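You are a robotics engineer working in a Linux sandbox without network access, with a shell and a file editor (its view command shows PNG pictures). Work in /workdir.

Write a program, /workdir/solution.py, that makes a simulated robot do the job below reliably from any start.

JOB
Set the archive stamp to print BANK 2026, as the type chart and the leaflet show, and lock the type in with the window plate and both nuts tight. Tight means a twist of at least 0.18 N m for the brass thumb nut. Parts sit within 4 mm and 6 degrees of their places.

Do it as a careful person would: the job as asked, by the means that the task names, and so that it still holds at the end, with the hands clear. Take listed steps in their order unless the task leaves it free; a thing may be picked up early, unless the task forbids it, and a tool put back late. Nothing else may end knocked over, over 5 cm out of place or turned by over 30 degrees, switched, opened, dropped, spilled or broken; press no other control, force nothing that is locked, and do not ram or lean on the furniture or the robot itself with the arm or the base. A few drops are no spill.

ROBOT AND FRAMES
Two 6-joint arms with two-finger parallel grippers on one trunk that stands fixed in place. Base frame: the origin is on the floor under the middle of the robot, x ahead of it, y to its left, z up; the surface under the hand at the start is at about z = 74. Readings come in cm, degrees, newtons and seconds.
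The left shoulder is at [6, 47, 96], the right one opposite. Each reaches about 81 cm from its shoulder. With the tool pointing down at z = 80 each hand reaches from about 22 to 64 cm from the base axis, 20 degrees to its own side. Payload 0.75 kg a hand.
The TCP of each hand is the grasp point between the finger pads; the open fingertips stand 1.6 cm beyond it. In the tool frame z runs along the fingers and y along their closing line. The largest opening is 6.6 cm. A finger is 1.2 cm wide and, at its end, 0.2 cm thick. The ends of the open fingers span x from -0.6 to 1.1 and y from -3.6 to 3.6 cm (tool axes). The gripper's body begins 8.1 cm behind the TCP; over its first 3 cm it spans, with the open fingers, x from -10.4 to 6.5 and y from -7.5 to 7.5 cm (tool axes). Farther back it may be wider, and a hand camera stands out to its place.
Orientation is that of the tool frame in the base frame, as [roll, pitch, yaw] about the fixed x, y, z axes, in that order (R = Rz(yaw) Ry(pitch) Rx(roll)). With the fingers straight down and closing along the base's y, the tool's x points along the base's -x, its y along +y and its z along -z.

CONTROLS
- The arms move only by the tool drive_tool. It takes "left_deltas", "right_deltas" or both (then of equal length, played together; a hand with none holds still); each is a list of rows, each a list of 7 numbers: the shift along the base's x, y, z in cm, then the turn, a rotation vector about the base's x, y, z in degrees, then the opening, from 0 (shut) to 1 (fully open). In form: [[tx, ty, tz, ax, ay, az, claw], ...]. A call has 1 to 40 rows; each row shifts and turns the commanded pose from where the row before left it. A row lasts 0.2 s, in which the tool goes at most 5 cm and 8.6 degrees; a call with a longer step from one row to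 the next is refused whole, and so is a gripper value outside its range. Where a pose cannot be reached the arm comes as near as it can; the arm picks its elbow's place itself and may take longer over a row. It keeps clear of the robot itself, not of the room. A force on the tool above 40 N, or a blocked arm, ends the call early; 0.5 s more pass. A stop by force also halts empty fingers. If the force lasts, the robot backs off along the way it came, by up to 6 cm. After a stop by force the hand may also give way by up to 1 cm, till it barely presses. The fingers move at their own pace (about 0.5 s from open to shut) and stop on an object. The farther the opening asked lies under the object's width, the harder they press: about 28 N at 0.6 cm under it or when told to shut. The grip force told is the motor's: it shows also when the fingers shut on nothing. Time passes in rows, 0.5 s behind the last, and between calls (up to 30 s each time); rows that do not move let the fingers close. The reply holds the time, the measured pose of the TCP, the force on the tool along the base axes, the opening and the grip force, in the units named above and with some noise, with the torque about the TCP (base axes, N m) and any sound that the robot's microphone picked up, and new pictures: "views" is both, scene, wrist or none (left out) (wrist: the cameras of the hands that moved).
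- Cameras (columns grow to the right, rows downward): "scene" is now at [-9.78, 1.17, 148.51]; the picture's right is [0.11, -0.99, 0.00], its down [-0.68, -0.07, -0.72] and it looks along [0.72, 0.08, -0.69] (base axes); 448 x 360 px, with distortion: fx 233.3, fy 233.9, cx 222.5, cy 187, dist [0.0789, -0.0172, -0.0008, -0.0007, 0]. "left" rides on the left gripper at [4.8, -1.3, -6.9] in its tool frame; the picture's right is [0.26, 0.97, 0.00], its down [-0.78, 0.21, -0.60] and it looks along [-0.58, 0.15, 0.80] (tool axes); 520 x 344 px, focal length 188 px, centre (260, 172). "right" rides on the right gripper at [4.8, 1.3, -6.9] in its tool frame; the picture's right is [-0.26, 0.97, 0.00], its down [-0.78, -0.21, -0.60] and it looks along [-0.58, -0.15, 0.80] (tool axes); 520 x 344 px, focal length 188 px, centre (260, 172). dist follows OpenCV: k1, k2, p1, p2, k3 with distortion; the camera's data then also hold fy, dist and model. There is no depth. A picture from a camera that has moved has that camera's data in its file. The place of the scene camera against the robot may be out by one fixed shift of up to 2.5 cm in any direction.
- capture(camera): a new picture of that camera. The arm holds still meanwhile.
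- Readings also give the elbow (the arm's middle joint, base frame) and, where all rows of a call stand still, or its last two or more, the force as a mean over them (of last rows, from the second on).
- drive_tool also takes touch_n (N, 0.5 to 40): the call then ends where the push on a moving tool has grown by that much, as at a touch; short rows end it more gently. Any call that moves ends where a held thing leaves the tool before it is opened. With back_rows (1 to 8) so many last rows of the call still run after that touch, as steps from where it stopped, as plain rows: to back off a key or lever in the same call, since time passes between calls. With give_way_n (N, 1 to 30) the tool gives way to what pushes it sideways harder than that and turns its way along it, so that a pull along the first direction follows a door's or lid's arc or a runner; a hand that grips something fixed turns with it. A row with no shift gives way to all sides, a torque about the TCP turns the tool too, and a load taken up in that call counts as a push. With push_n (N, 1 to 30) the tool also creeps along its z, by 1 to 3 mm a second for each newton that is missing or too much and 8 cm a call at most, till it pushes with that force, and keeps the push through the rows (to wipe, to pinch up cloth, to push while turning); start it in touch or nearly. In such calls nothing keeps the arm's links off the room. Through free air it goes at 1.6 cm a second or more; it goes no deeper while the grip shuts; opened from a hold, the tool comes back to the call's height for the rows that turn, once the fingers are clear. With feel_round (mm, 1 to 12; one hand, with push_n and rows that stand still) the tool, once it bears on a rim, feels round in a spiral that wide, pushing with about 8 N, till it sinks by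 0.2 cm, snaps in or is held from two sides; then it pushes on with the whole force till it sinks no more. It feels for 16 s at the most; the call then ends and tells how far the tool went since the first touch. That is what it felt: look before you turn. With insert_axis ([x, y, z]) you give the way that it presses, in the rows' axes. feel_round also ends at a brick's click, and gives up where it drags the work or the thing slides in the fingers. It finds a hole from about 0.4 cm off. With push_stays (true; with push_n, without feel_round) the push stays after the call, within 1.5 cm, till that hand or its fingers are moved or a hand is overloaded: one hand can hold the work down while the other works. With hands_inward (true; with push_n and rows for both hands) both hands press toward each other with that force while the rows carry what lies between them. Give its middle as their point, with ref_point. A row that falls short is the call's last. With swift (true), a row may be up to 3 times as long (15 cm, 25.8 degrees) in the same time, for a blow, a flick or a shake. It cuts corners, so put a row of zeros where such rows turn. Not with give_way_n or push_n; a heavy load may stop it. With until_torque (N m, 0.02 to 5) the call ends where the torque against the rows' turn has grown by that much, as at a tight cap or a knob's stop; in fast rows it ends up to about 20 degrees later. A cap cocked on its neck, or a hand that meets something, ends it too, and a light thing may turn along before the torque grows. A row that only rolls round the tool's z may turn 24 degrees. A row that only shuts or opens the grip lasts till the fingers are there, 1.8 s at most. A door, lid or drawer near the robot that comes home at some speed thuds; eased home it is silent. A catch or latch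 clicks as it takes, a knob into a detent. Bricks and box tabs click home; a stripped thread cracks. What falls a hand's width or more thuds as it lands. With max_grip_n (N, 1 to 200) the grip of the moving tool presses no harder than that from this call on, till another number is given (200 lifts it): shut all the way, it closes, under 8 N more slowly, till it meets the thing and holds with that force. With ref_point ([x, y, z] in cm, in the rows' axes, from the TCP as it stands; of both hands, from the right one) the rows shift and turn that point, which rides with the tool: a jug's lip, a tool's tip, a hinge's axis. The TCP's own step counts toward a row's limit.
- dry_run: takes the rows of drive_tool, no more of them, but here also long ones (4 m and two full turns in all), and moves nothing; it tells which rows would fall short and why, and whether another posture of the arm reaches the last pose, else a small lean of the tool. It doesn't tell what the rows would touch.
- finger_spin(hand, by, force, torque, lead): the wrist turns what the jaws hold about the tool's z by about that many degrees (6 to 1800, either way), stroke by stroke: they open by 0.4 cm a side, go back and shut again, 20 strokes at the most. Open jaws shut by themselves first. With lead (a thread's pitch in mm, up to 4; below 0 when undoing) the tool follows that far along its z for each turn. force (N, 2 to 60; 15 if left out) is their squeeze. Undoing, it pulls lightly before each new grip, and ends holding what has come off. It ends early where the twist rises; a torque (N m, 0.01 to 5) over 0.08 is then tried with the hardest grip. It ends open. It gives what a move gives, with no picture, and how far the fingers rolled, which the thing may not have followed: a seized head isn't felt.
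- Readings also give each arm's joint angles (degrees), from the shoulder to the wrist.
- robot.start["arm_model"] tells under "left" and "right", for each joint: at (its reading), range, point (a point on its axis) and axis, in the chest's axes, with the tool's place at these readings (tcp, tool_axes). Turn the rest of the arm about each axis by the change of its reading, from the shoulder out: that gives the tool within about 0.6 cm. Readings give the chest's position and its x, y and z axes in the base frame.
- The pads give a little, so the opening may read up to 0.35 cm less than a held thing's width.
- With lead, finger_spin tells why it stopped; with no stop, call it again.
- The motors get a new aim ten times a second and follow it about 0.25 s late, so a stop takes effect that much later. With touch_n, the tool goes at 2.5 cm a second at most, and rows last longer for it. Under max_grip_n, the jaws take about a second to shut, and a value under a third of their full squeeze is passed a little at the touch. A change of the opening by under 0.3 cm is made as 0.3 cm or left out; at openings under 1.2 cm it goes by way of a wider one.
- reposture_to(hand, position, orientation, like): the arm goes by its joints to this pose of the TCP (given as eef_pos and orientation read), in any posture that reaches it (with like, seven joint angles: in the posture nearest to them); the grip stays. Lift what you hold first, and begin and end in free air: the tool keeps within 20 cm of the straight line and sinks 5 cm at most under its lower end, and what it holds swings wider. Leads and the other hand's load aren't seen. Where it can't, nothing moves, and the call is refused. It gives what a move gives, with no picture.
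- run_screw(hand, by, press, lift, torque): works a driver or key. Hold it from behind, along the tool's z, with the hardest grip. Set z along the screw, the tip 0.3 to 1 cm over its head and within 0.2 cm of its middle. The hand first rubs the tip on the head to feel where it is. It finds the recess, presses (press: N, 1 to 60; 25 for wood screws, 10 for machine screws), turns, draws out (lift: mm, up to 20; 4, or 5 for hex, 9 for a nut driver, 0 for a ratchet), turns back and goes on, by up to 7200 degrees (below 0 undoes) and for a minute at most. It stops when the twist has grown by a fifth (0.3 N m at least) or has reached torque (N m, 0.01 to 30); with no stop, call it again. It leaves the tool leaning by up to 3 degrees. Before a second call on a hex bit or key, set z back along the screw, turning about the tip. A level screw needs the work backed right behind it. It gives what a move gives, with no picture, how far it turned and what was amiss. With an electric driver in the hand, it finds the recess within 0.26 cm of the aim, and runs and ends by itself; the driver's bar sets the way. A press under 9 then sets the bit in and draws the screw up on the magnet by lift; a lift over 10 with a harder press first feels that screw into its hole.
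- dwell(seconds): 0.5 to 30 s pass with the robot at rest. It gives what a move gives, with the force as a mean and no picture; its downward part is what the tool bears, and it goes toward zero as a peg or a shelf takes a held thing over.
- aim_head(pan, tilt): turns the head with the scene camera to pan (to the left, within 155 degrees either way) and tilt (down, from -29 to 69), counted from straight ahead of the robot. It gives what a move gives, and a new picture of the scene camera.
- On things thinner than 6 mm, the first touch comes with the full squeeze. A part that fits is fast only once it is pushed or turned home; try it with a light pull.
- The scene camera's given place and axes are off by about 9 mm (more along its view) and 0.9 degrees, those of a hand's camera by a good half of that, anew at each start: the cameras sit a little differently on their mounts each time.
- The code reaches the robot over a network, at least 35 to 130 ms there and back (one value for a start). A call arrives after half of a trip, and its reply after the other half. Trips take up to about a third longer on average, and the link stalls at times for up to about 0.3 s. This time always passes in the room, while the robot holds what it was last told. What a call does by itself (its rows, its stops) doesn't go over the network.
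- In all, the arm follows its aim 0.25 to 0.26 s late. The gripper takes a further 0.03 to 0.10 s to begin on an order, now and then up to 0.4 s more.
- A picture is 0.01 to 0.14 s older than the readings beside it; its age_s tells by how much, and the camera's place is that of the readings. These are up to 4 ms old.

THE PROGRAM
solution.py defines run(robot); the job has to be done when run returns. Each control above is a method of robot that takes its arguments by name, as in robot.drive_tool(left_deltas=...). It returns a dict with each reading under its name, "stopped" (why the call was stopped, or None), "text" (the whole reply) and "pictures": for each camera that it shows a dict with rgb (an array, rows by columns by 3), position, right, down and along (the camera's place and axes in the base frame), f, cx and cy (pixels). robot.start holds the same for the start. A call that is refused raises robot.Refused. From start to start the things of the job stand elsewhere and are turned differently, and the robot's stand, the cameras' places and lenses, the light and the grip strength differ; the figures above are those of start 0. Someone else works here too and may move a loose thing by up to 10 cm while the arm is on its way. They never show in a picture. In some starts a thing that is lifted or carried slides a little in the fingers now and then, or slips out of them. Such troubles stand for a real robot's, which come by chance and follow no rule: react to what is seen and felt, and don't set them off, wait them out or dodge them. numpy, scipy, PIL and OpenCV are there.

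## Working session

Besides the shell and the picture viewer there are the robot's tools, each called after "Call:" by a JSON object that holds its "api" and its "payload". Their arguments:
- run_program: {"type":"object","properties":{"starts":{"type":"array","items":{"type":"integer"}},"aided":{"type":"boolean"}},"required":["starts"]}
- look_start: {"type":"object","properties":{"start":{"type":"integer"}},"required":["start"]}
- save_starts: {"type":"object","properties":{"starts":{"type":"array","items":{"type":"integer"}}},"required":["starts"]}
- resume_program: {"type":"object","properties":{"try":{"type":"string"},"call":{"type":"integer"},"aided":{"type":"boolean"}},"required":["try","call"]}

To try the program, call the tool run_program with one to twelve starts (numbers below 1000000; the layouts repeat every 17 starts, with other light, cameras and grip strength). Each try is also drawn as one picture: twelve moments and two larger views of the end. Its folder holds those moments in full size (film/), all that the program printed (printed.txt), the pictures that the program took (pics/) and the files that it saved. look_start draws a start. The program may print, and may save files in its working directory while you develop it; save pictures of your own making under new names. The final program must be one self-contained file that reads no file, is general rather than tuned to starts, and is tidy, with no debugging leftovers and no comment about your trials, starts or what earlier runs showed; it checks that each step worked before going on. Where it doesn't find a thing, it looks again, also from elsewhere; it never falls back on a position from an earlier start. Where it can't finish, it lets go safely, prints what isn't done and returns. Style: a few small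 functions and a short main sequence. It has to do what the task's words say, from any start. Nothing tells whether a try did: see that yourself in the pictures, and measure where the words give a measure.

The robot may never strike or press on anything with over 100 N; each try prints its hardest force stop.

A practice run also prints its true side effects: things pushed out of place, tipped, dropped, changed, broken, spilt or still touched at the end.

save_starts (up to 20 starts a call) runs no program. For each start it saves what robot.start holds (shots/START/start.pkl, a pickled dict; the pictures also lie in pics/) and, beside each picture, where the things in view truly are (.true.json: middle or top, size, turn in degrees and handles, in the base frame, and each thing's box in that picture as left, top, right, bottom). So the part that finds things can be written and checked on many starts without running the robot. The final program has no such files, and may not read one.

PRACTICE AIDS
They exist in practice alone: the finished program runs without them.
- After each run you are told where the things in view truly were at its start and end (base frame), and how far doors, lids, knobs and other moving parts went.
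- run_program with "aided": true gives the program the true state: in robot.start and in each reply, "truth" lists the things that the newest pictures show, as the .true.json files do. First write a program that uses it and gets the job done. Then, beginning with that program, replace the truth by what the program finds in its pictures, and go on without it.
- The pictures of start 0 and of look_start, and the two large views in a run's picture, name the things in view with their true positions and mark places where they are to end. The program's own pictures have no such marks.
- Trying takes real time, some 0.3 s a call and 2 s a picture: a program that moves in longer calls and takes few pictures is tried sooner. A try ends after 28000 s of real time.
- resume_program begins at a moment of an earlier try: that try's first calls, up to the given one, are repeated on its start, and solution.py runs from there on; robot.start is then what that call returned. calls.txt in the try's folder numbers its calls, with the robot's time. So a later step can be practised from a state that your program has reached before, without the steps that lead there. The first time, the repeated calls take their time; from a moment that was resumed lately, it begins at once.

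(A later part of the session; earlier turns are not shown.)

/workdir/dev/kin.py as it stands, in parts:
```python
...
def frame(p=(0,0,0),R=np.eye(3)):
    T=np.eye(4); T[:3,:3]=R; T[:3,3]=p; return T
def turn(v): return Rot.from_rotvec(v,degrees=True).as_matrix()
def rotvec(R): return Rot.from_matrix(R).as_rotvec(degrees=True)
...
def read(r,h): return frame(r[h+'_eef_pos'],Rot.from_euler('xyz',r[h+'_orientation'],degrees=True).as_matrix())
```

View /workdir/tmp/a.png

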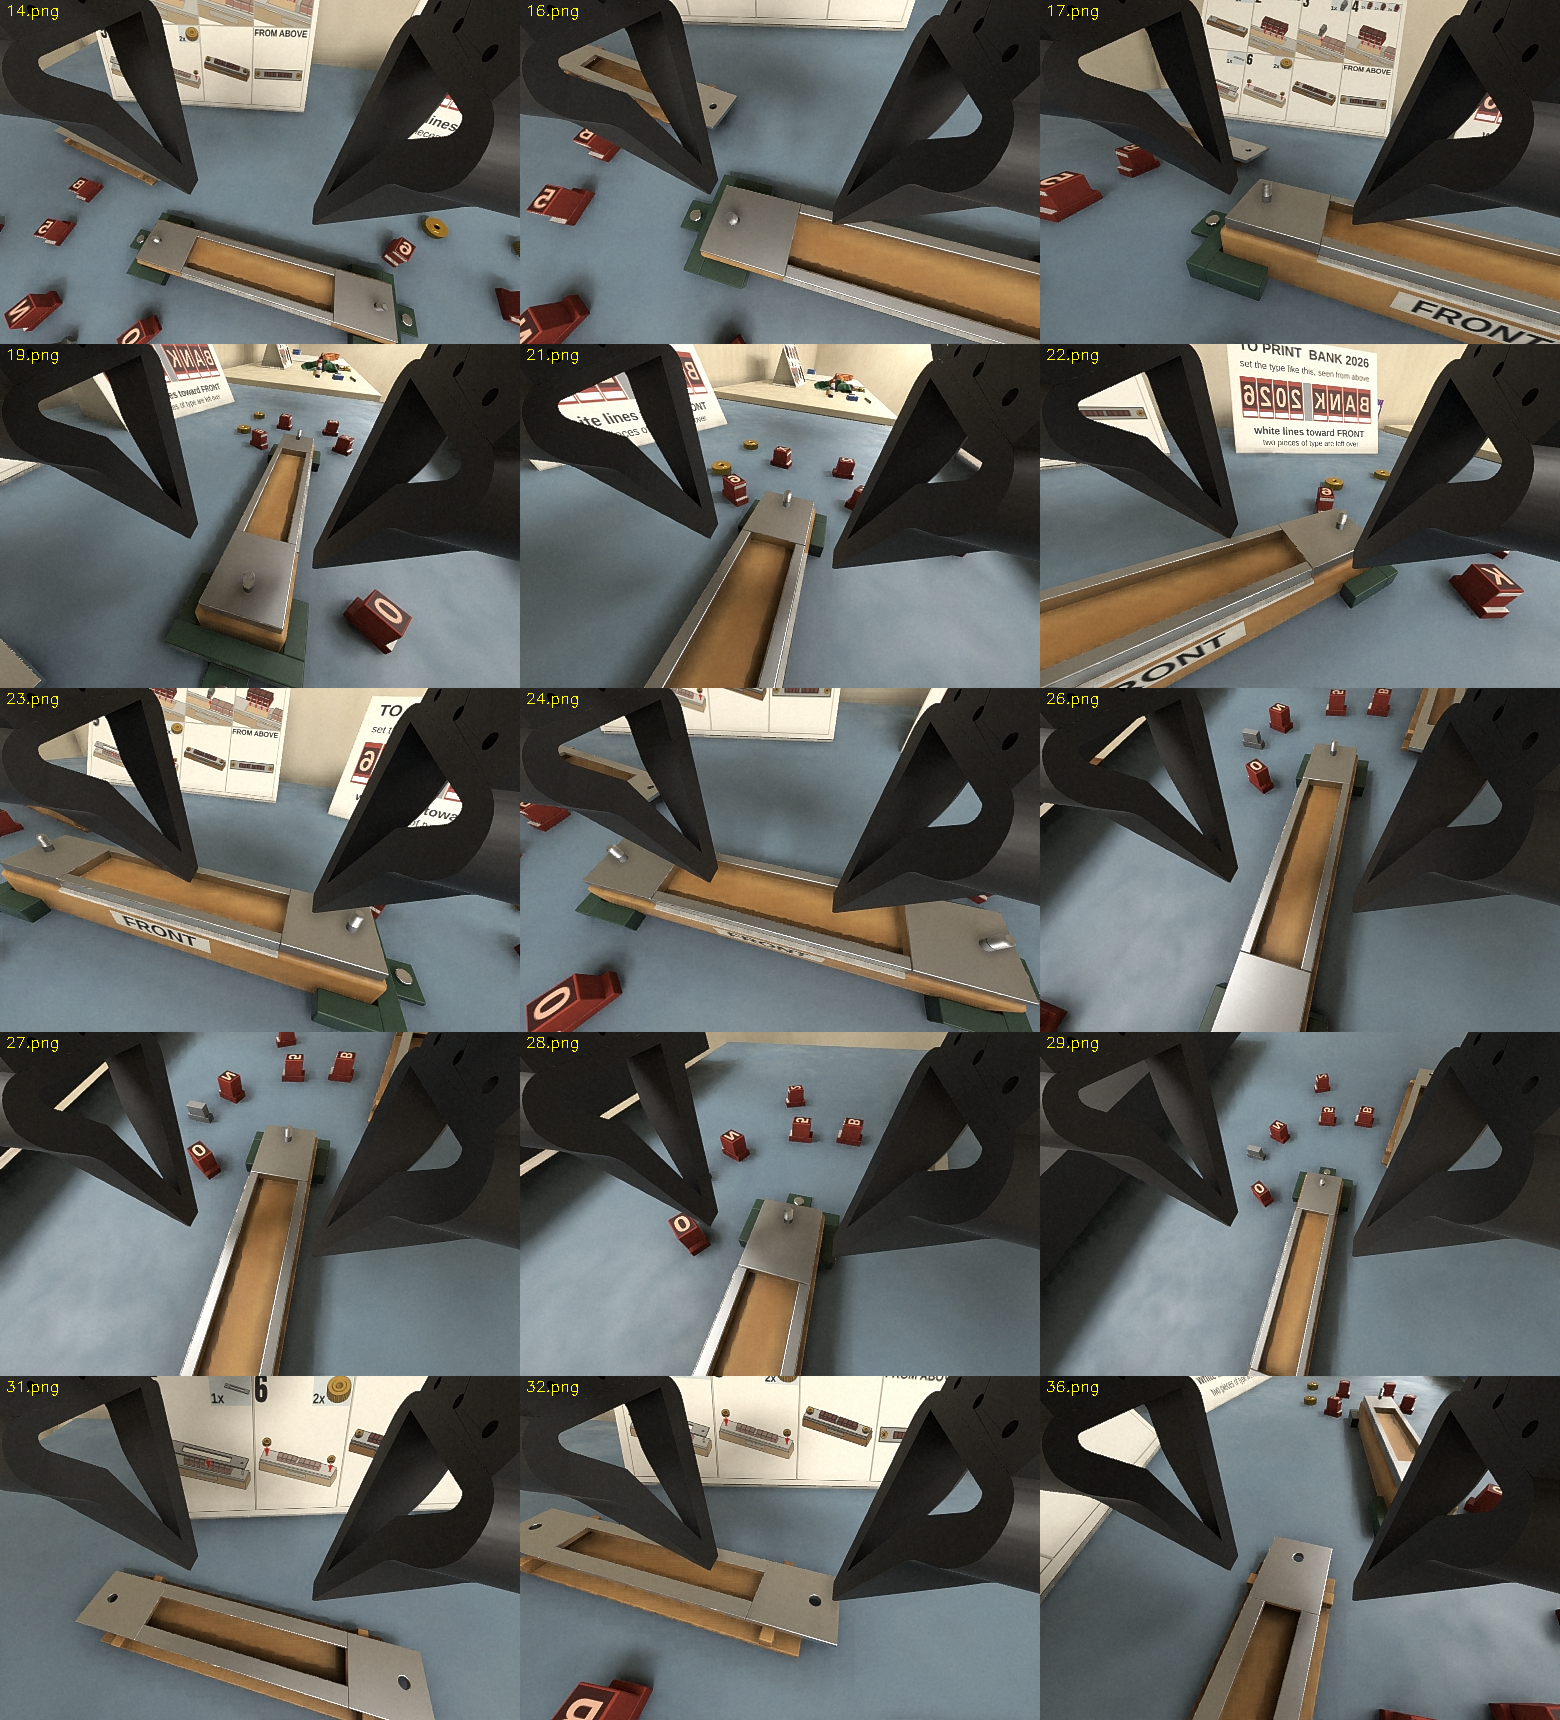

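View /workdir/tmp/b.png

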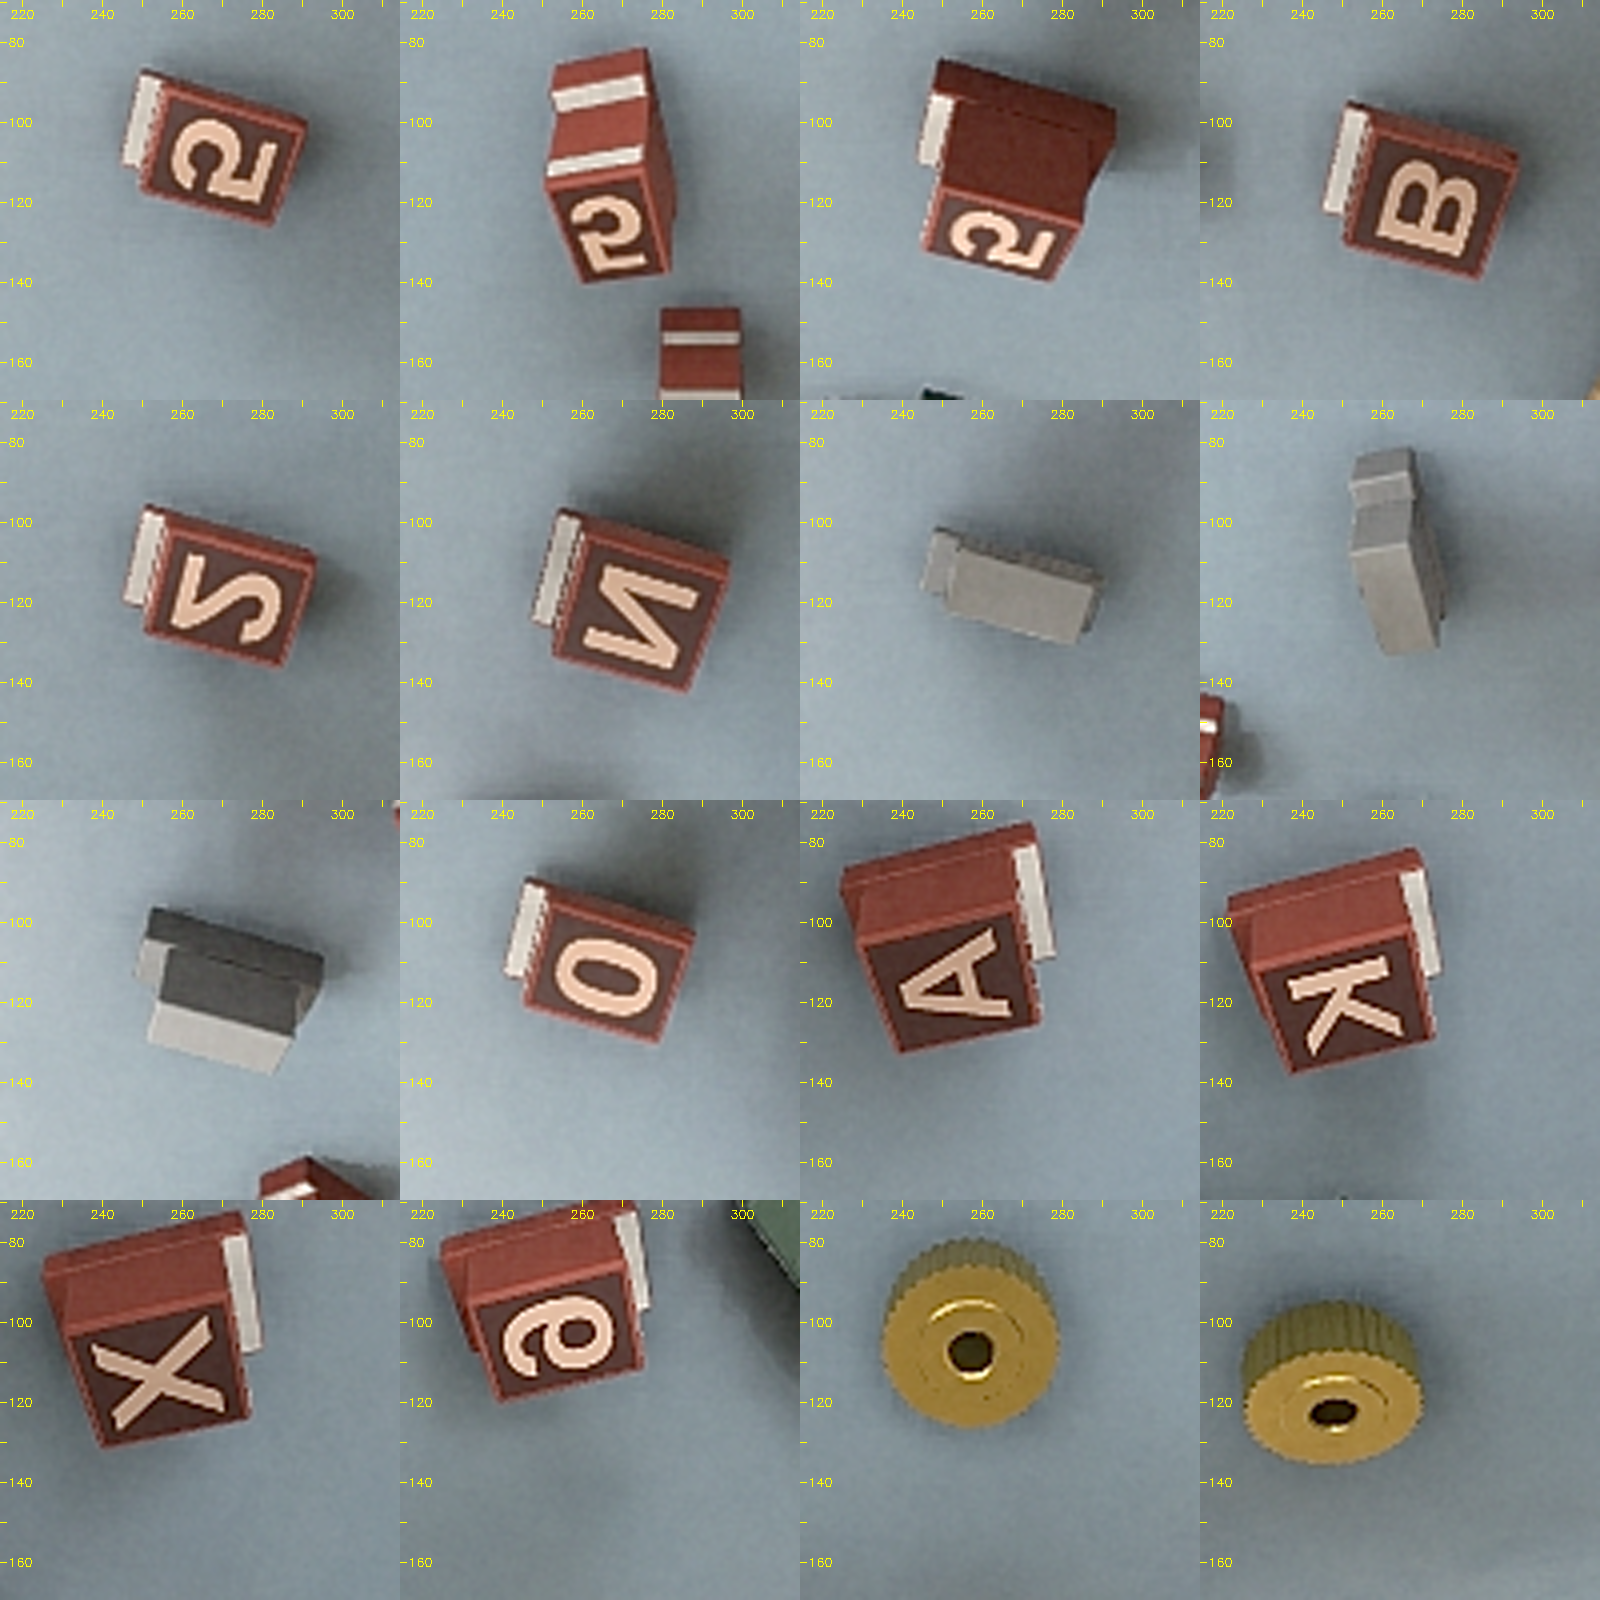

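```bash
cd /workdir; cat > dev/vis0.py <<'EOF'
import numpy as np, cv2
from kin import *
inv=np.linalg.inv
def apply(T,p): return np.asarray(p)@T[:3,:3].T+T[:3,3]
def nudge(T,d): return T@frame(d[:3],turn(d[3:]))
TABLE=np.array([98.,116,128]); STEEL=(120,118,112); WOOD=(160,112,60); GREEN=(36,54,38); RED=(125,42,34); WHITE=(195,192,185)
DARK=(62,40,38); INK=(215,170,140); BRASS=(140,105,35); BLACK=(35,35,35)
def rect(x0,x1,y0,y1,z): return np.array([[x0,y0,z],[x1,y0,z],[x1,y1,z],[x0,y1,z]],float)
def ring(r,z,y=0,n=20):
    a=np.arange(n)*2*np.pi/n; return np.c_[r*np.cos(a),y+r*np.sin(a),np.full(n,z)]
def prism(low,high,colour,shade=.7):
    side=tuple(np.multiply(colour,shade))
    return [(high,colour),(low[::-1],side)]+[(np.array([low[i-1],low[i],high[i],high[i-1]]),side) for i in range(len(low))]
def box(x0,x1,y0,y1,z0,z1,colour): return prism(rect(x0,x1,y0,y1,z0),rect(x0,x1,y0,y1,z1),colour)
def normal(p):
    n=np.cross(p[:-1]-p[-1],p[1:]-p[-1]).sum(0); return n/np.linalg.norm(n)
class Model:
    def __init__(s,faces):
        s.polys=[np.asarray(p,float) for p,c in faces]; s.colours=np.array([c for p,c in faces],float)
        s.normals=np.array([normal(p) for p in s.polys]); s.points=np.concatenate(s.polys)
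        s.first=np.array([p[0] for p in s.polys]); s.cuts=np.cumsum([0]+[len(p) for p in s.polys])
def clip(p,near=1.5):
    out=[]
    for a,b in zip(np.roll(p,1,0),p):
        if (a[2]<near)!=(b[2]<near): out.append(a+(b-a)*(near-a[2])/(b[2]-a[2]))
        if b[2]>=near: out.append(b)
    return np.array(out)
def render(bodies,K,size):
    """bodies: (model, pose in camera). K: f,cx,cy. returns face index (0: none) and inverse depth"""
    f,cx,cy=K; ids=np.zeros(size[::-1],np.int32); near=np.zeros(size[::-1],np.float32); k=1
    U=((np.arange(size[0])-cx)/f).astype(np.float32); V=((np.arange(size[1])-cy)/f).astype(np.float32)
    for m,T in bodies:
        P=apply(T,m.points); N=m.normals@T[:3,:3].T; D=(N*P[m.cuts[:-1]]).sum(1)
        for i in np.flatnonzero(D<-.02):
            p=P[m.cuts[i]:m.cuts[i+1]]
            if p[:,2].min()<1.5:
                p=clip(p)
                if len(p)<3: continue
            uv=p[:,:2]/p[:,2:]*f+(cx,cy)
            x0,y0=np.clip(np.floor(uv.min(0)).astype(int),0,size); x1,y1=np.clip(uv.max(0).astype(int)+2,0,size)
            if x1<=x0 or y1<=y0: continue
            mask=np.zeros((y1-y0,x1-x0),np.uint8)
            cv2.fillPoly(mask,[np.round((uv-(x0,y0))*16).astype(np.int32)],255,cv2.LINE_AA,4)
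            a,b,c=(N[i]/D[i]).astype(np.float32); z=np.minimum(a*U[x0:x1]+(b*V[y0:y1,None]+c),np.float32(1/p[:,2].min()))
            hit=(mask>200)&(z>near[y0:y1,x0:x1])
            np.copyto(near[y0:y1,x0:x1],z,where=hit); ids[y0:y1,x0:x1][hit]=k+i
        k+=len(m.polys)
    return ids,near
def blur(a,s): return cv2.GaussianBlur(a,(0,0),s)
class Pic:
    def __init__(s,p,valid=None):
        rgb=p['rgb'].astype(np.float32); s.K=np.array([p['f'],p['cx']-.5,p['cy']-.5])
        blue=(rgb[...,2]>1.1*rgb[...,0])&(rgb[...,2]>50)
        s.rgb=rgb*(TABLE/np.median(rgb[blue],0)).astype(np.float32)
        s.valid=np.ones(rgb.shape[:2],bool) if valid is None else valid
        s.soft=.8
    def pixel(s,p): return p[...,:2]/np.maximum(p[...,2:],.5)*s.K[0]+s.K[1:]
class Patch:
    def __init__(s,pic,bodies,step,zoom=3):
        m,T=bodies[0]; uv=pic.pixel(apply(T,m.points)); h,w=pic.valid.shape; pad=7*step
        lo=np.clip(uv.min(0)-pad,0,(w,h)).astype(int); hi=np.clip(uv.max(0)+pad,0,(w,h)).astype(int)
        s.size=tuple(int(v) for v in (hi-lo)//step); hi=lo+np.array(s.size)*step; s.lo=lo
        s.rgb=cv2.resize(pic.rgb[lo[1]:hi[1],lo[0]:hi[0]],s.size,interpolation=cv2.INTER_AREA)
        s.valid=cv2.resize(pic.valid[lo[1]:hi[1],lo[0]:hi[0]].astype(np.float32),s.size,interpolation=cv2.INTER_AREA)>.99
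        s.K=np.r_[pic.K[0],pic.K[1:]-lo+.5]/step-(0,.5,.5); s.zoom=zoom; s.soft=max(pic.soft/step,.6)
        s.colours=np.concatenate([[TABLE]]+[m.colours for m,T in bodies]).astype(np.float32); s.nominal=s.colours.copy()
    def draw(s,bodies):
        z=s.zoom; s.ids,near=render(bodies,(s.K+(0,.5,.5))*z-(0,.5,.5),(s.size[0]*z,s.size[1]*z))
        s.mid=s.ids[z//2::z,z//2::z]; s.near=near[z//2::z,z//2::z]
        return s.paint()
    def paint(s): return blur(cv2.resize(s.colours[s.ids],s.size,interpolation=cv2.INTER_AREA),s.soft)
    def recolour(s,drawn):
        i=s.mid[s.valid]; n=len(s.colours); r=(s.rgb-drawn)[s.valid]
        s.colours+=((np.stack([np.bincount(i,r[:,c],n) for c in range(3)],1)+3*(s.nominal-s.colours))/(np.bincount(i,minlength=n)+3)[:,None]).astype(np.float32)
        return s.paint()
    def detail(s,a):
        v=s.valid.astype(np.float32)[...,None]
        return (blur(a*v,.7)/(blur(v,.7)[...,None]+1e-3)-blur(a*v,2.5)/(blur(v,2.5)[...,None]+1e-3))@MIX
MIX=np.array([[.33,.33,.33],[1.,0,-1],[.5,-1,.5]],np.float32).T*np.float32([.6,1,1])
def linearise(pt,bodies,adapt):
    drawn=pt.draw(bodies)
    if adapt: drawn=pt.recolour(drawn)
    m,T=bodies[0]; own=(pt.mid>0)&(pt.mid<=len(m.polys)); k=np.ones((5,5),np.uint8)
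    near=cv2.dilate(np.where(own,pt.near,0),k); front=cv2.dilate(np.where(own,0,pt.near),np.ones((7,7),np.uint8))
    want=pt.detail(drawn); seen=pt.detail(pt.rgb)
    gx,gy=[cv2.Sobel(want,-1,*d,scale=1/8) for d in ((1,0),(0,1))]
    use=(near>0)&(front<near*1.02)&(cv2.erode(pt.valid.astype(np.uint8),np.ones((3,3)))>0)&((gx**2+gy**2).sum(2)+(want**2).sum(2)>1)
    v,u=np.nonzero(use); ray=np.c_[(u-pt.K[1])/pt.K[0],(v-pt.K[2])/pt.K[0],np.ones(len(u))]; iz=near[use]
    g=np.stack([gx[use],gy[use],-gx[use]*ray[:,:1]-gy[use]*ray[:,1:2]],2)*(-pt.K[0]*iz)[:,None,None]@T[:3,:3]
    p=apply(inv(T),ray/iz[:,None])
    J=np.concatenate([g,np.radians(np.cross(p[:,None],g))],2)
    r=(seen-want)[use]
    e=blur(((seen-want)**2).sum(2),1.)[use]; w=1/(1+e/(20+.3*blur((want**2).sum(2),1.5)[use]))
    a,b=seen[use],want[use]; score=(a*b).sum()/np.sqrt((a*a).sum()*(b*b).sum()+1e-6)
    pt.use=use; pt.drawn=drawn
    return J,r,w,score
def fit(pic,model,T,others=(),sigma=(1,1,1,4,4,4),steps=(4,2,1),iters=6,adapt=None,verbose=False):
    T0=T; P=np.diag(1/np.array(sigma,float)**2)
    for step in steps:
        pt=Patch(pic,[(model,T),*others],step)
        for it in range(iters):
            J,r,w,score=linearise(pt,[(model,T),*others],step<=2 if adapt is None else adapt)
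            Jw=(J*w[:,None,None]).reshape(-1,6)/400; H=Jw.T@J.reshape(-1,6)
            E=inv(T)@T0
            d=np.linalg.solve(H+P,Jw.T@r.ravel()+P@np.r_[E[:3,3],rotvec(E[:3,:3])])
            T=nudge(T,d)
            if verbose: print(step,it,d,score)
            if it and d@H@d<.3: break
    return T,score,H,pt
def overlay(pic,bodies,s=2):
    h,w=pic.valid.shape
    ids,_=render(bodies,(pic.K+(0,.5,.5))*s-(0,.5,.5),(w*s,h*s))
    im=cv2.resize(np.clip(pic.rgb*1.2,0,255).astype(np.uint8)[...,::-1],None,fx=s,fy=s,interpolation=cv2.INTER_CUBIC)
    e=(ids!=np.roll(ids,1,0))|(ids!=np.roll(ids,1,1)); im[e]=im[e]*.4+np.array([0,150,0])
    bad=cv2.resize((~pic.valid).astype(np.uint8),None,fx=s,fy=s,interpolation=0)>0; im[bad]=im[bad]*.7+(40,0,40)
    return im
def sheet(ims,out,W=1600):
    h=max(i.shape[0] for i in ims); w=max(i.shape[1] for i in ims)
    nc=max(1,min(len(ims),W//w)); nr=-(-len(ims)//nc); M=np.zeros((nr*h,nc*w,3),np.uint8)
    for k,i in enumerate(ims): M[k//nc*h:k//nc*h+i.shape[0],k%nc*w:k%nc*w+i.shape[1]]=i
    cv2.imwrite(out,M)
def campose(p): return frame(p['position'],Rot.from_matrix(np.c_[p['right'],p['down'],p['along']]).as_matrix())
EOF
cat > tmp/t.py <<'EOF'
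import sys; sys.path.insert(0,'dev')
from vis0 import *
import pickle
np.set_printoptions(precision=3,suppress=True,linewidth=200)
# renderer bias check
for ang in (0,13,30,45):
  o=[]
  for off in np.linspace(0,.1,5):
    m=Model([(rect(-1,1,-1,1,0)[::-1],RED)])
    ids,_=render([(m,frame([off,off/2,10],turn([0,0,ang])))],(200,50,50),(100,100))
    v,u=np.nonzero(ids); o.append([(np.sqrt(len(u))-40)/2,u.mean()-50-20*off,v.mean()-50-10*off])
  print(ang,np.mean(o,0))
EOF
python3 tmp/t.py
```

```text
0 [ 0.399 -0.     0.1  ]
13 [ 0.41 -0.    0.1 ]
30 [ 0.386 -0.    -0.   ]
45 [ 0.376 -0.     0.008]
```

```bash
cd /workdir; python3 - <<'EOF'
s=open('dev/vis0.py').read()
s=s.replace("""            mask=np.zeros((y1-y0,x1-x0),np.uint8)
            cv2.fillPoly(mask,[np.round((uv-(x0,y0))*16).astype(np.int32)],255,cv2.LINE_AA,4)
""","""            mask=inside(uv-(x0,y0),x1-x0,y1-y0)
""").replace("(mask>200)&","mask&").replace("def render(","""def inside(a,w,h):
    b=np.roll(a,1,0); y=np.arange(h)[:,None]
    row,e=np.nonzero((a[:,1]<=y)!=(b[:,1]<=y)); a,b=a[e],b[e]
    x=a[:,0]+(row-a[:,1])*(b[:,0]-a[:,0])/(b[:,1]-a[:,1])
    cuts=np.sort(row*w+np.clip(np.ceil(x),0,w).astype(int))
    return np.repeat(np.arange(len(cuts)+1)%2==1,np.diff(np.r_[0,cuts,w*h])).reshape(h,w)
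def render(""")
open('dev/vis0.py','w').write(s)
EOF
python3 tmp/t.py
cat > dev/mod0.py <<'EOF'
from vis0 import *
BL=dict(wx=2.5,wy=13.1,wz=2.5,sx=2.3,sy=12.8,sz=3.3,cx=1.55,cy=7.5,stud=11.,sr=.3,sh=4.6,tr=.22,th=5.1,gx=3.7,gy0=10.,gy1=14.3,gz=1.2,ly=3.4,lz0=1.,lz1=2.3,wl=7.4,wl0=2.5,wl1=2.9)
def block(d=BL):
    globals().update(d)
    F=box(-wx,wx,-wy,wy,0,wz,WOOD)
    F+=[(rect(-cx,cx,-cy,cy,wz+.01),WOOD)]
    for s in (-1,1):
        F+=box(*sorted((s*cx,s*sx)),-cy,cy,wz,sz,STEEL)+box(-sx,sx,*sorted((s*cy,s*sy)),wz,sz,STEEL)
        F+=prism(ring(sr,sz,s*stud,10),ring(sr,sh,s*stud,10),STEEL,1)+prism(ring(tr,sh,s*stud,10),ring(tr,th,s*stud,10),STEEL,1)
        F+=box(-gx,gx,*sorted((s*wy,s*gy1)),0,gz,GREEN)
        for t in (-1,1): F+=box(*sorted((t*wx,t*gx)),*sorted((s*gy0,s*wy)),0,gz,GREEN)
    F+=[(np.array([[-wx-.01,ly,lz0],[-wx-.01,-ly,lz0],[-wx-.01,-ly,lz1],[-wx-.01,ly,lz1]]),(140,135,130))]
    F+=box(-wx,-sx,-wl,wl,wz,wl1,(170,170,165))
    return Model(F)
FI=dict(tx=.5,ty=.2,tz=1.6,bx=2.1,by=1.9,bx2=1.7,tx2=.5,y0=0)
def fingers(width,d=FI):
    F=[]
    for s in (-1,1):
        def quad(x,x2,y,z):
            q=np.array([[-x,0,z],[x,0,z],[x2,y,z],[-x2,y,z]])+(0,width/2+d['y0'],0)
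            return q if s>0 else (q*(1,-1,1))[::-1]
        F+=prism(quad(d['bx'],d['bx2'],d['by'],-3),quad(d['tx'],d['tx2'],d['ty'],d['tz']),BLACK,1)
    return Model(F)
def mount(h):
    s=1 if h=='left' else -1
    return frame([4.8,-1.27*s,-6.9],Rot.from_matrix(np.c_[[.256*s,.967,0],[-.776,.206*s,-.596],[-.577,.153*s,.802]]).as_matrix())
EOF
cat > tmp/t.py <<'EOF'
import sys; sys.path.insert(0,'dev')
from mod0 import *
import pickle
np.set_printoptions(precision=3,suppress=True,linewidth=200)
LOG,SH=pickle.load(open('runs/005_start13/log.pkl','rb'))
for h in ('left','right'):
    print(Rot.from_matrix([(inv(s['T'])@campose(s['pic']))[:3,:3] for s in SH[:60] if s['h']==h]).mean().as_matrix().T, np.mean([(inv(s['T'])@campose(s['pic']))[:3,3] for s in SH[:60] if s['h']==h],0))
ims=[]
for i in (0,4,7,11):
    s=SH[i]; pic=Pic(s['pic'])
    ims.append(overlay(pic,[(fingers(s['width']),inv(mount(s['h'])))])[100:560,150:950])
for i in (17,23):
    s=SH[i]; pic=Pic(s['pic'])
    ims.append(overlay(pic,[(block(),inv(campose(s['pic']))@frame([45,10,74]))])[:460,150:950])
sheet(ims,'tmp/a.png')
EOF
python3 tmp/t.py
```

```text
0 [ 0.  -0.3 -0.2]
13 [-0. -0. -0.]
30 [ 0.007 -0.    -0.   ]
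45 [ 0.082 -0.    -0.   ]
[[ 0.256  0.967  0.   ]
 [-0.775  0.206 -0.598]
 [-0.578  0.153  0.802]] [ 4.761 -1.21  -6.928]
[[-0.255  0.967  0.001]
 [-0.775 -0.204 -0.597]
 [-0.577 -0.154  0.802]] [ 4.799  1.233 -6.881]
```

View /workdir/tmp/a.png

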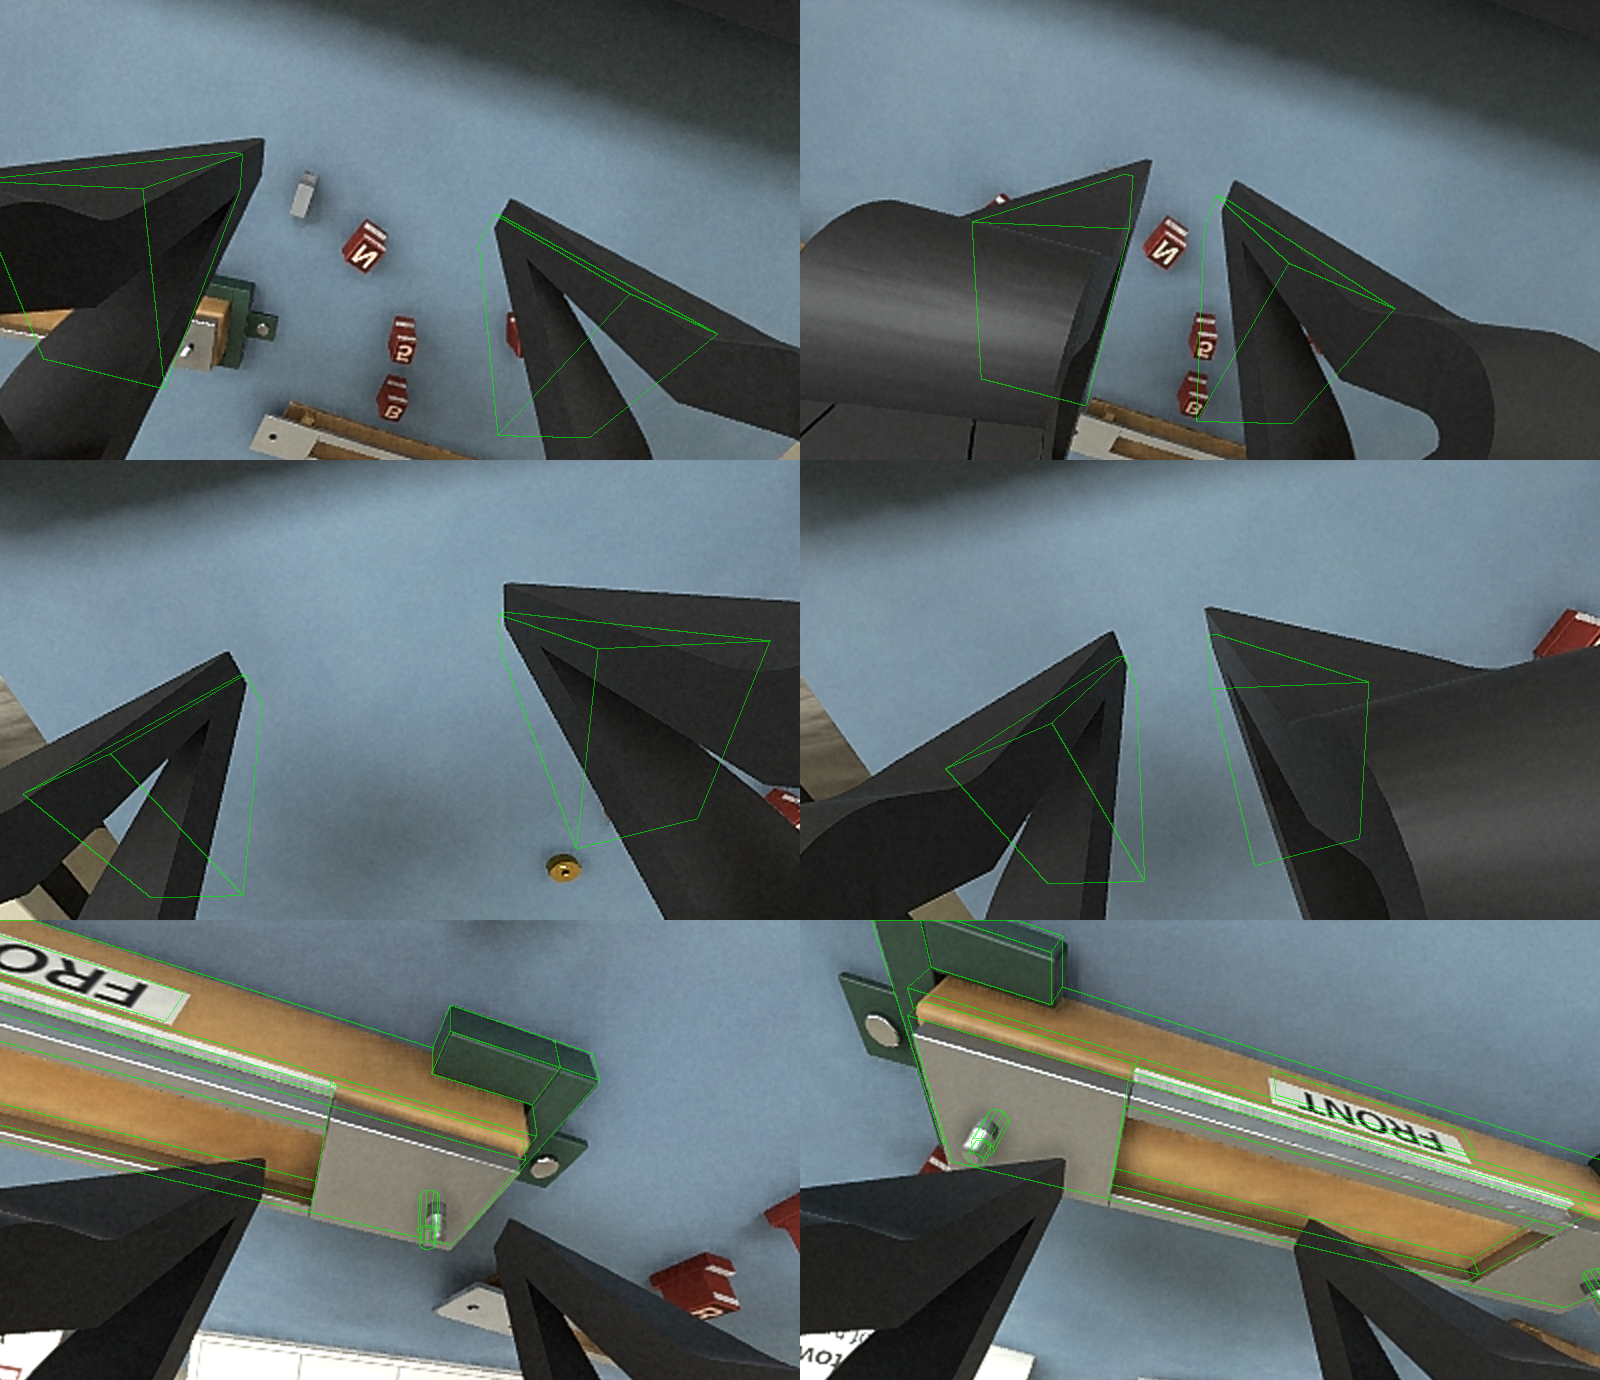

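```bash
cd /workdir; cat > dev/shape.py <<'EOF'
from mod0 import *
import pickle
np.set_printoptions(precision=3,suppress=True,linewidth=200)
def shape_step(items,make,dims,keys,sigma,eps=.03,ds=.15):
    """items: dicts pic,T,T0,arg,(others). one joint GN step"""
    A=np.eye(len(keys))/ds**2; b=np.zeros(len(keys)); P=np.diag(1/np.array(sigma,float)**2); back=[]; sc=[]
    for it in items:
        Hs=0;gs=0
        for pic,arg in it['views']:
            m=make(arg,dims); T=it['T']; oth=it.get('others',lambda T:[])(T)
            pt=Patch(pic,[(m,T)]+oth,1,zoom=5)
            for _ in range(3): J,r,w,score=linearise(pt,[(m,T)]+oth,True)
            use=pt.use; cols=[]; sc.append(score)
            for k in keys:
                e=eps*it.get('scale',1)
                d=[pt.detail(pt.draw([(make(arg,{**dims,k:dims[k]+s*e}),T)]+oth))[use] for s in (1,-1)]
                cols.append((d[0]-d[1])/(2*e))
            J=np.concatenate([J,np.stack(cols,2)],2); n=J.shape[2]
            Jw=(J*w[:,None,None]).reshape(-1,n)/400
            Hs=Hs+Jw.T@J.reshape(-1,n); gs=gs+Jw.T@r.ravel()
        E=inv(it['T'])@it['T0']; Hs[:6,:6]+=P; gs[:6]+=P@np.r_[E[:3,3],rotvec(E[:3,:3])]
        Hi=inv(Hs[:6,:6]); A+=Hs[6:,6:]-Hs[6:,:6]@Hi@Hs[:6,6:]; b+=gs[6:]-Hs[6:,:6]@Hi@gs[:6]
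        back.append((Hi,Hs,gs))
    x=np.linalg.solve(A,b)
    for it,(Hi,Hs,gs) in zip(items,back): it['T']=nudge(it['T'],Hi@(gs[:6]-Hs[:6,6:]@x))
    for k,v in zip(keys,x): dims[k]=float(dims[k]+v)
    print(' '.join(f'{k}={dims[k]:.3f}({s:.3f})' for k,s in zip(keys,np.sqrt(np.diag(inv(A))))),'score %.3f min %.3f'%(np.mean(sc),np.min(sc)),flush=True)
EOF
cat > tmp/t.py <<'EOF'
import sys; sys.path.insert(0,'dev')
from shape import *
LOG,SH=pickle.load(open('runs/005_start13/log.pkl','rb'))
FI.update(bx=2.0,by=2.0,bx2=1.9)
def near_tips(pic,T,w,r=55):
    m=np.zeros(pic.valid.shape,np.uint8)
    for s in (-1,1): cv2.circle(m,tuple(int(v) for v in pic.pixel(apply(T,[0,s*w/2,1.6]))),r,1,-1)
    pic.valid=m>0
items=[]
def add(h,views):
    T0=inv(mount(h)); vs=[]
    for p,w in views:
        pic=Pic(p); vs.append((pic,w))
    pic,w=vs[0]; near_tips(pic,T0,w,80)
    T,sc,H,pt=fit(pic,fingers(w),T0,sigma=(.6,.6,.6,.5,.5,.5),steps=(4,4,2),iters=10)
    for pic,w in vs: near_tips(pic,T,w)
    items.append(dict(T=T,T0=T0,views=vs,h=h)); print(h,sc,(inv(T)-mount(h))[:3,3])
add('left',[(s['pic'],s['width']) for s in SH[:5]]); add('right',[(s['pic'],s['width']) for s in SH[7:12]])
for k in range(17):
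    d=pickle.load(open(f'shots/{k}/start.pkl','rb'))
    for h in ('left','right'): add(h,[(d['pictures'][h],6.59)])
for _ in range(7): shape_step(items,fingers,FI,['tx','bx','by','bx2','tx2','ty','y0'],(.5,.5,.5,.4,.4,.4))
E=np.array([np.r_[(inv(it['T'])-mount(it['h']))[:3,3],rotvec((inv(it['T'])@it['T0'])[:3,:3])] for it in items]); print(E,E.mean(0),E.std(0))
sheet([overlay(it['views'][0][0],[(fingers(it['views'][0][1]),it['T'])])[160:460,260:790] for it in items[:15]],'tmp/a.png')
pickle.dump([it['T'] for it in items[:2]],open('tmp/eye13.pkl','wb'))
EOF
time python3 tmp/t.py
```

```text
left 0.52785295 [-0.249 -0.363  0.196]
right 0.6170698 [-0.941 -0.116  0.808]
left 0.39680472 [-0.529 -0.246 -0.01 ]
right 0.54325306 [-0.35   0.471 -0.229]
left 0.02136719 [ 0.138  0.106 -0.254]
right 0.48725173 [-0.495  0.166 -0.046]
left 0.5377919 [-0.984  0.157  0.652]
right 0.6270024 [-0.655 -0.331  0.82 ]
left 0.22556806 [-0.158  0.153 -0.848]
right 0.36791998 [-0.379  0.081  1.046]
left 0.3391133 [-0.607 -0.235  0.644]
right 0.55386835 [ 0.242 -0.31   0.8  ]
left 0.33826298 [ 0.005 -0.127 -0.538]
right 0.62567276 [-0.84  -0.192  0.502]
left 0.44068876 [-0.012 -0.43   0.23 ]
right 0.43549177 [-0.06  -0.313  0.925]
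left 0.47875747 [-0.242 -0.048  0.16 ]
right 0.6316614 [-0.069  0.315  1.179]
left 0.4549018 [-0.139 -0.41   0.291]
right 0.59543705 [-0.211  0.106  0.127]
left 0.37812448 [-0.484 -0.    -0.003]
right 0.30725747 [ 0.033 -0.108 -0.164]
left 0.48037386 [-0.518  0.018  0.216]
right 0.4260226 [-0.614 -0.578 -0.683]
left 0.46796137 [-0.096 -0.096  0.332]
right 0.62142223 [-0.357 -0.214  0.239]
left 0.45986107 [-0.504  0.411 -1.043]
right 0.5791416 [-0.037  0.299 -0.169]
left 0.4815383 [-0.577 -0.29   0.116]
right 0.3252909 [-0.774 -0.228  0.581]
left 0.36883792 [-0.541 -0.47   0.785]
right 0.5329005 [0.205 0.03  0.371]
left 0.40052938 [-0.375 -0.341  0.693]
right 0.38690853 [-0.189 -0.025  0.506]
left 0.56663555 [0.28  0.27  0.339]
right 0.14092496 [ 0.004  0.068 -0.126]
tx=0.522(0.006) bx=1.954(0.007) by=2.012(0.046) bx2=1.812(0.017) tx2=0.481(0.010) ty=0.283(0.033) y0=0.002(0.007) score 0.337 min -0.020
tx=0.530(0.005) bx=1.922(0.007) by=2.041(0.045) bx2=1.716(0.018) tx2=0.463(0.011) ty=0.358(0.034) y0=0.005(0.007) score 0.390 min -0.018
tx=0.529(0.005) bx=1.895(0.007) by=2.130(0.046) bx2=1.604(0.018) tx2=0.452(0.011) ty=0.375(0.031) y0=0.006(0.006) score 0.432 min -0.008
tx=0.521(0.005) bx=1.873(0.006) by=2.206(0.045) bx2=1.508(0.018) tx2=0.435(0.011) ty=0.390(0.028) y0=0.006(0.006) score 0.461 min 0.028
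tx=0.509(0.005) bx=1.852(0.006) by=2.233(0.045) bx2=1.444(0.018) tx2=0.416(0.010) ty=0.390(0.027) y0=0.006(0.006) score 0.486 min 0.049
tx=0.493(0.005) bx=1.834(0.006) by=2.251(0.046) bx2=1.388(0.019) tx2=0.392(0.011) ty=0.383(0.029) y0=0.004(0.006) score 0.512 min 0.048
tx=0.478(0.005) bx=1.817(0.006) by=2.243(0.048) bx2=1.349(0.020) tx2=0.360(0.011) ty=0.391(0.028) y0=0.005(0.006) score 0.540 min 0.052
[[-0.425 -0.407 -0.253 -0.353  0.072  0.423]
 [-1.002 -0.167  0.299 -0.45   0.661 -0.329]
 [-0.686 -0.178 -0.16   0.327  0.21  -0.765]
 [-0.349  0.547 -0.835 -0.876  0.557  1.239]
 [-0.004  0.208 -0.457  0.183 -0.071 -0.384]
 [-0.643  0.1   -0.373 -0.067  0.516  0.649]
 [-1.064  0.137  0.321  0.626  0.616 -0.626]
 [-0.729 -0.288  0.367 -0.006  1.062  0.257]
 [-0.293  0.027 -1.252  0.33  -0.018 -0.447]
 [-0.481  0.129  0.861 -0.018  0.139 -0.131]
 [-0.724 -0.252  0.351 -0.065  0.222  0.011]
 [ 0.156 -0.306  0.348  0.098  0.231 -0.125]
 [-0.109 -0.2   -1.02   0.373 -0.032 -0.254]
 [-0.839 -0.148 -0.025  0.175  0.265  0.052]
 [-0.064 -0.448 -0.256 -0.089  0.047  0.02 ]
 [-0.11  -0.28   0.596  0.072  0.259  0.012]
 [-0.477  0.007  0.039  0.221  0.471 -0.701]
 [-0.159  0.296  0.79   0.309  0.145 -0.46 ]
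 [-0.189 -0.429 -0.314 -0.426  0.073  0.531]
 [-0.28   0.154 -0.37   0.453  0.833 -0.336]
 [-0.678  0.046 -0.207  0.325  0.37  -0.76 ]
 [-0.048 -0.218 -0.646  0.336  0.036 -0.403]
 [-0.536 -0.035 -0.383 -0.205  0.153  0.202]
 [-0.768 -0.475 -1.093 -0.251  0.366  0.212]
 [-0.152 -0.131 -0.188 -0.032 -0.003 -0.209]
 [-0.444 -0.142 -0.298 -0.725  1.464  0.973]
 [-0.692  0.263 -1.423  0.074  0.613  0.045]
 [-0.099  0.359 -0.699  0.587  0.944 -0.508]
 [-0.599 -0.385 -0.503  0.643  0.569 -0.942]
 [-0.929 -0.113  0.329 -0.037  0.067 -0.16 ]
 [-0.642 -0.494  0.296 -0.443  0.094  0.494]
 [ 0.188  0.035 -0.135  0.111  0.14  -0.203]
 [-0.404 -0.366  0.277 -0.301 -0.02   0.491]
 [-0.253 -0.027  0.016  0.091  0.254  0.044]
 [ 0.19   0.262 -0.137 -0.025  0.052  0.006]
 [-0.148  0.073 -0.131  0.097 -0.085 -0.095]] [-0.402 -0.079 -0.174  0.03   0.313 -0.06 ] [0.333 0.258 0.534 0.348 0.349 0.478]
real	2m34.140s
user	2m33.504s
sys	0m0.768s
```

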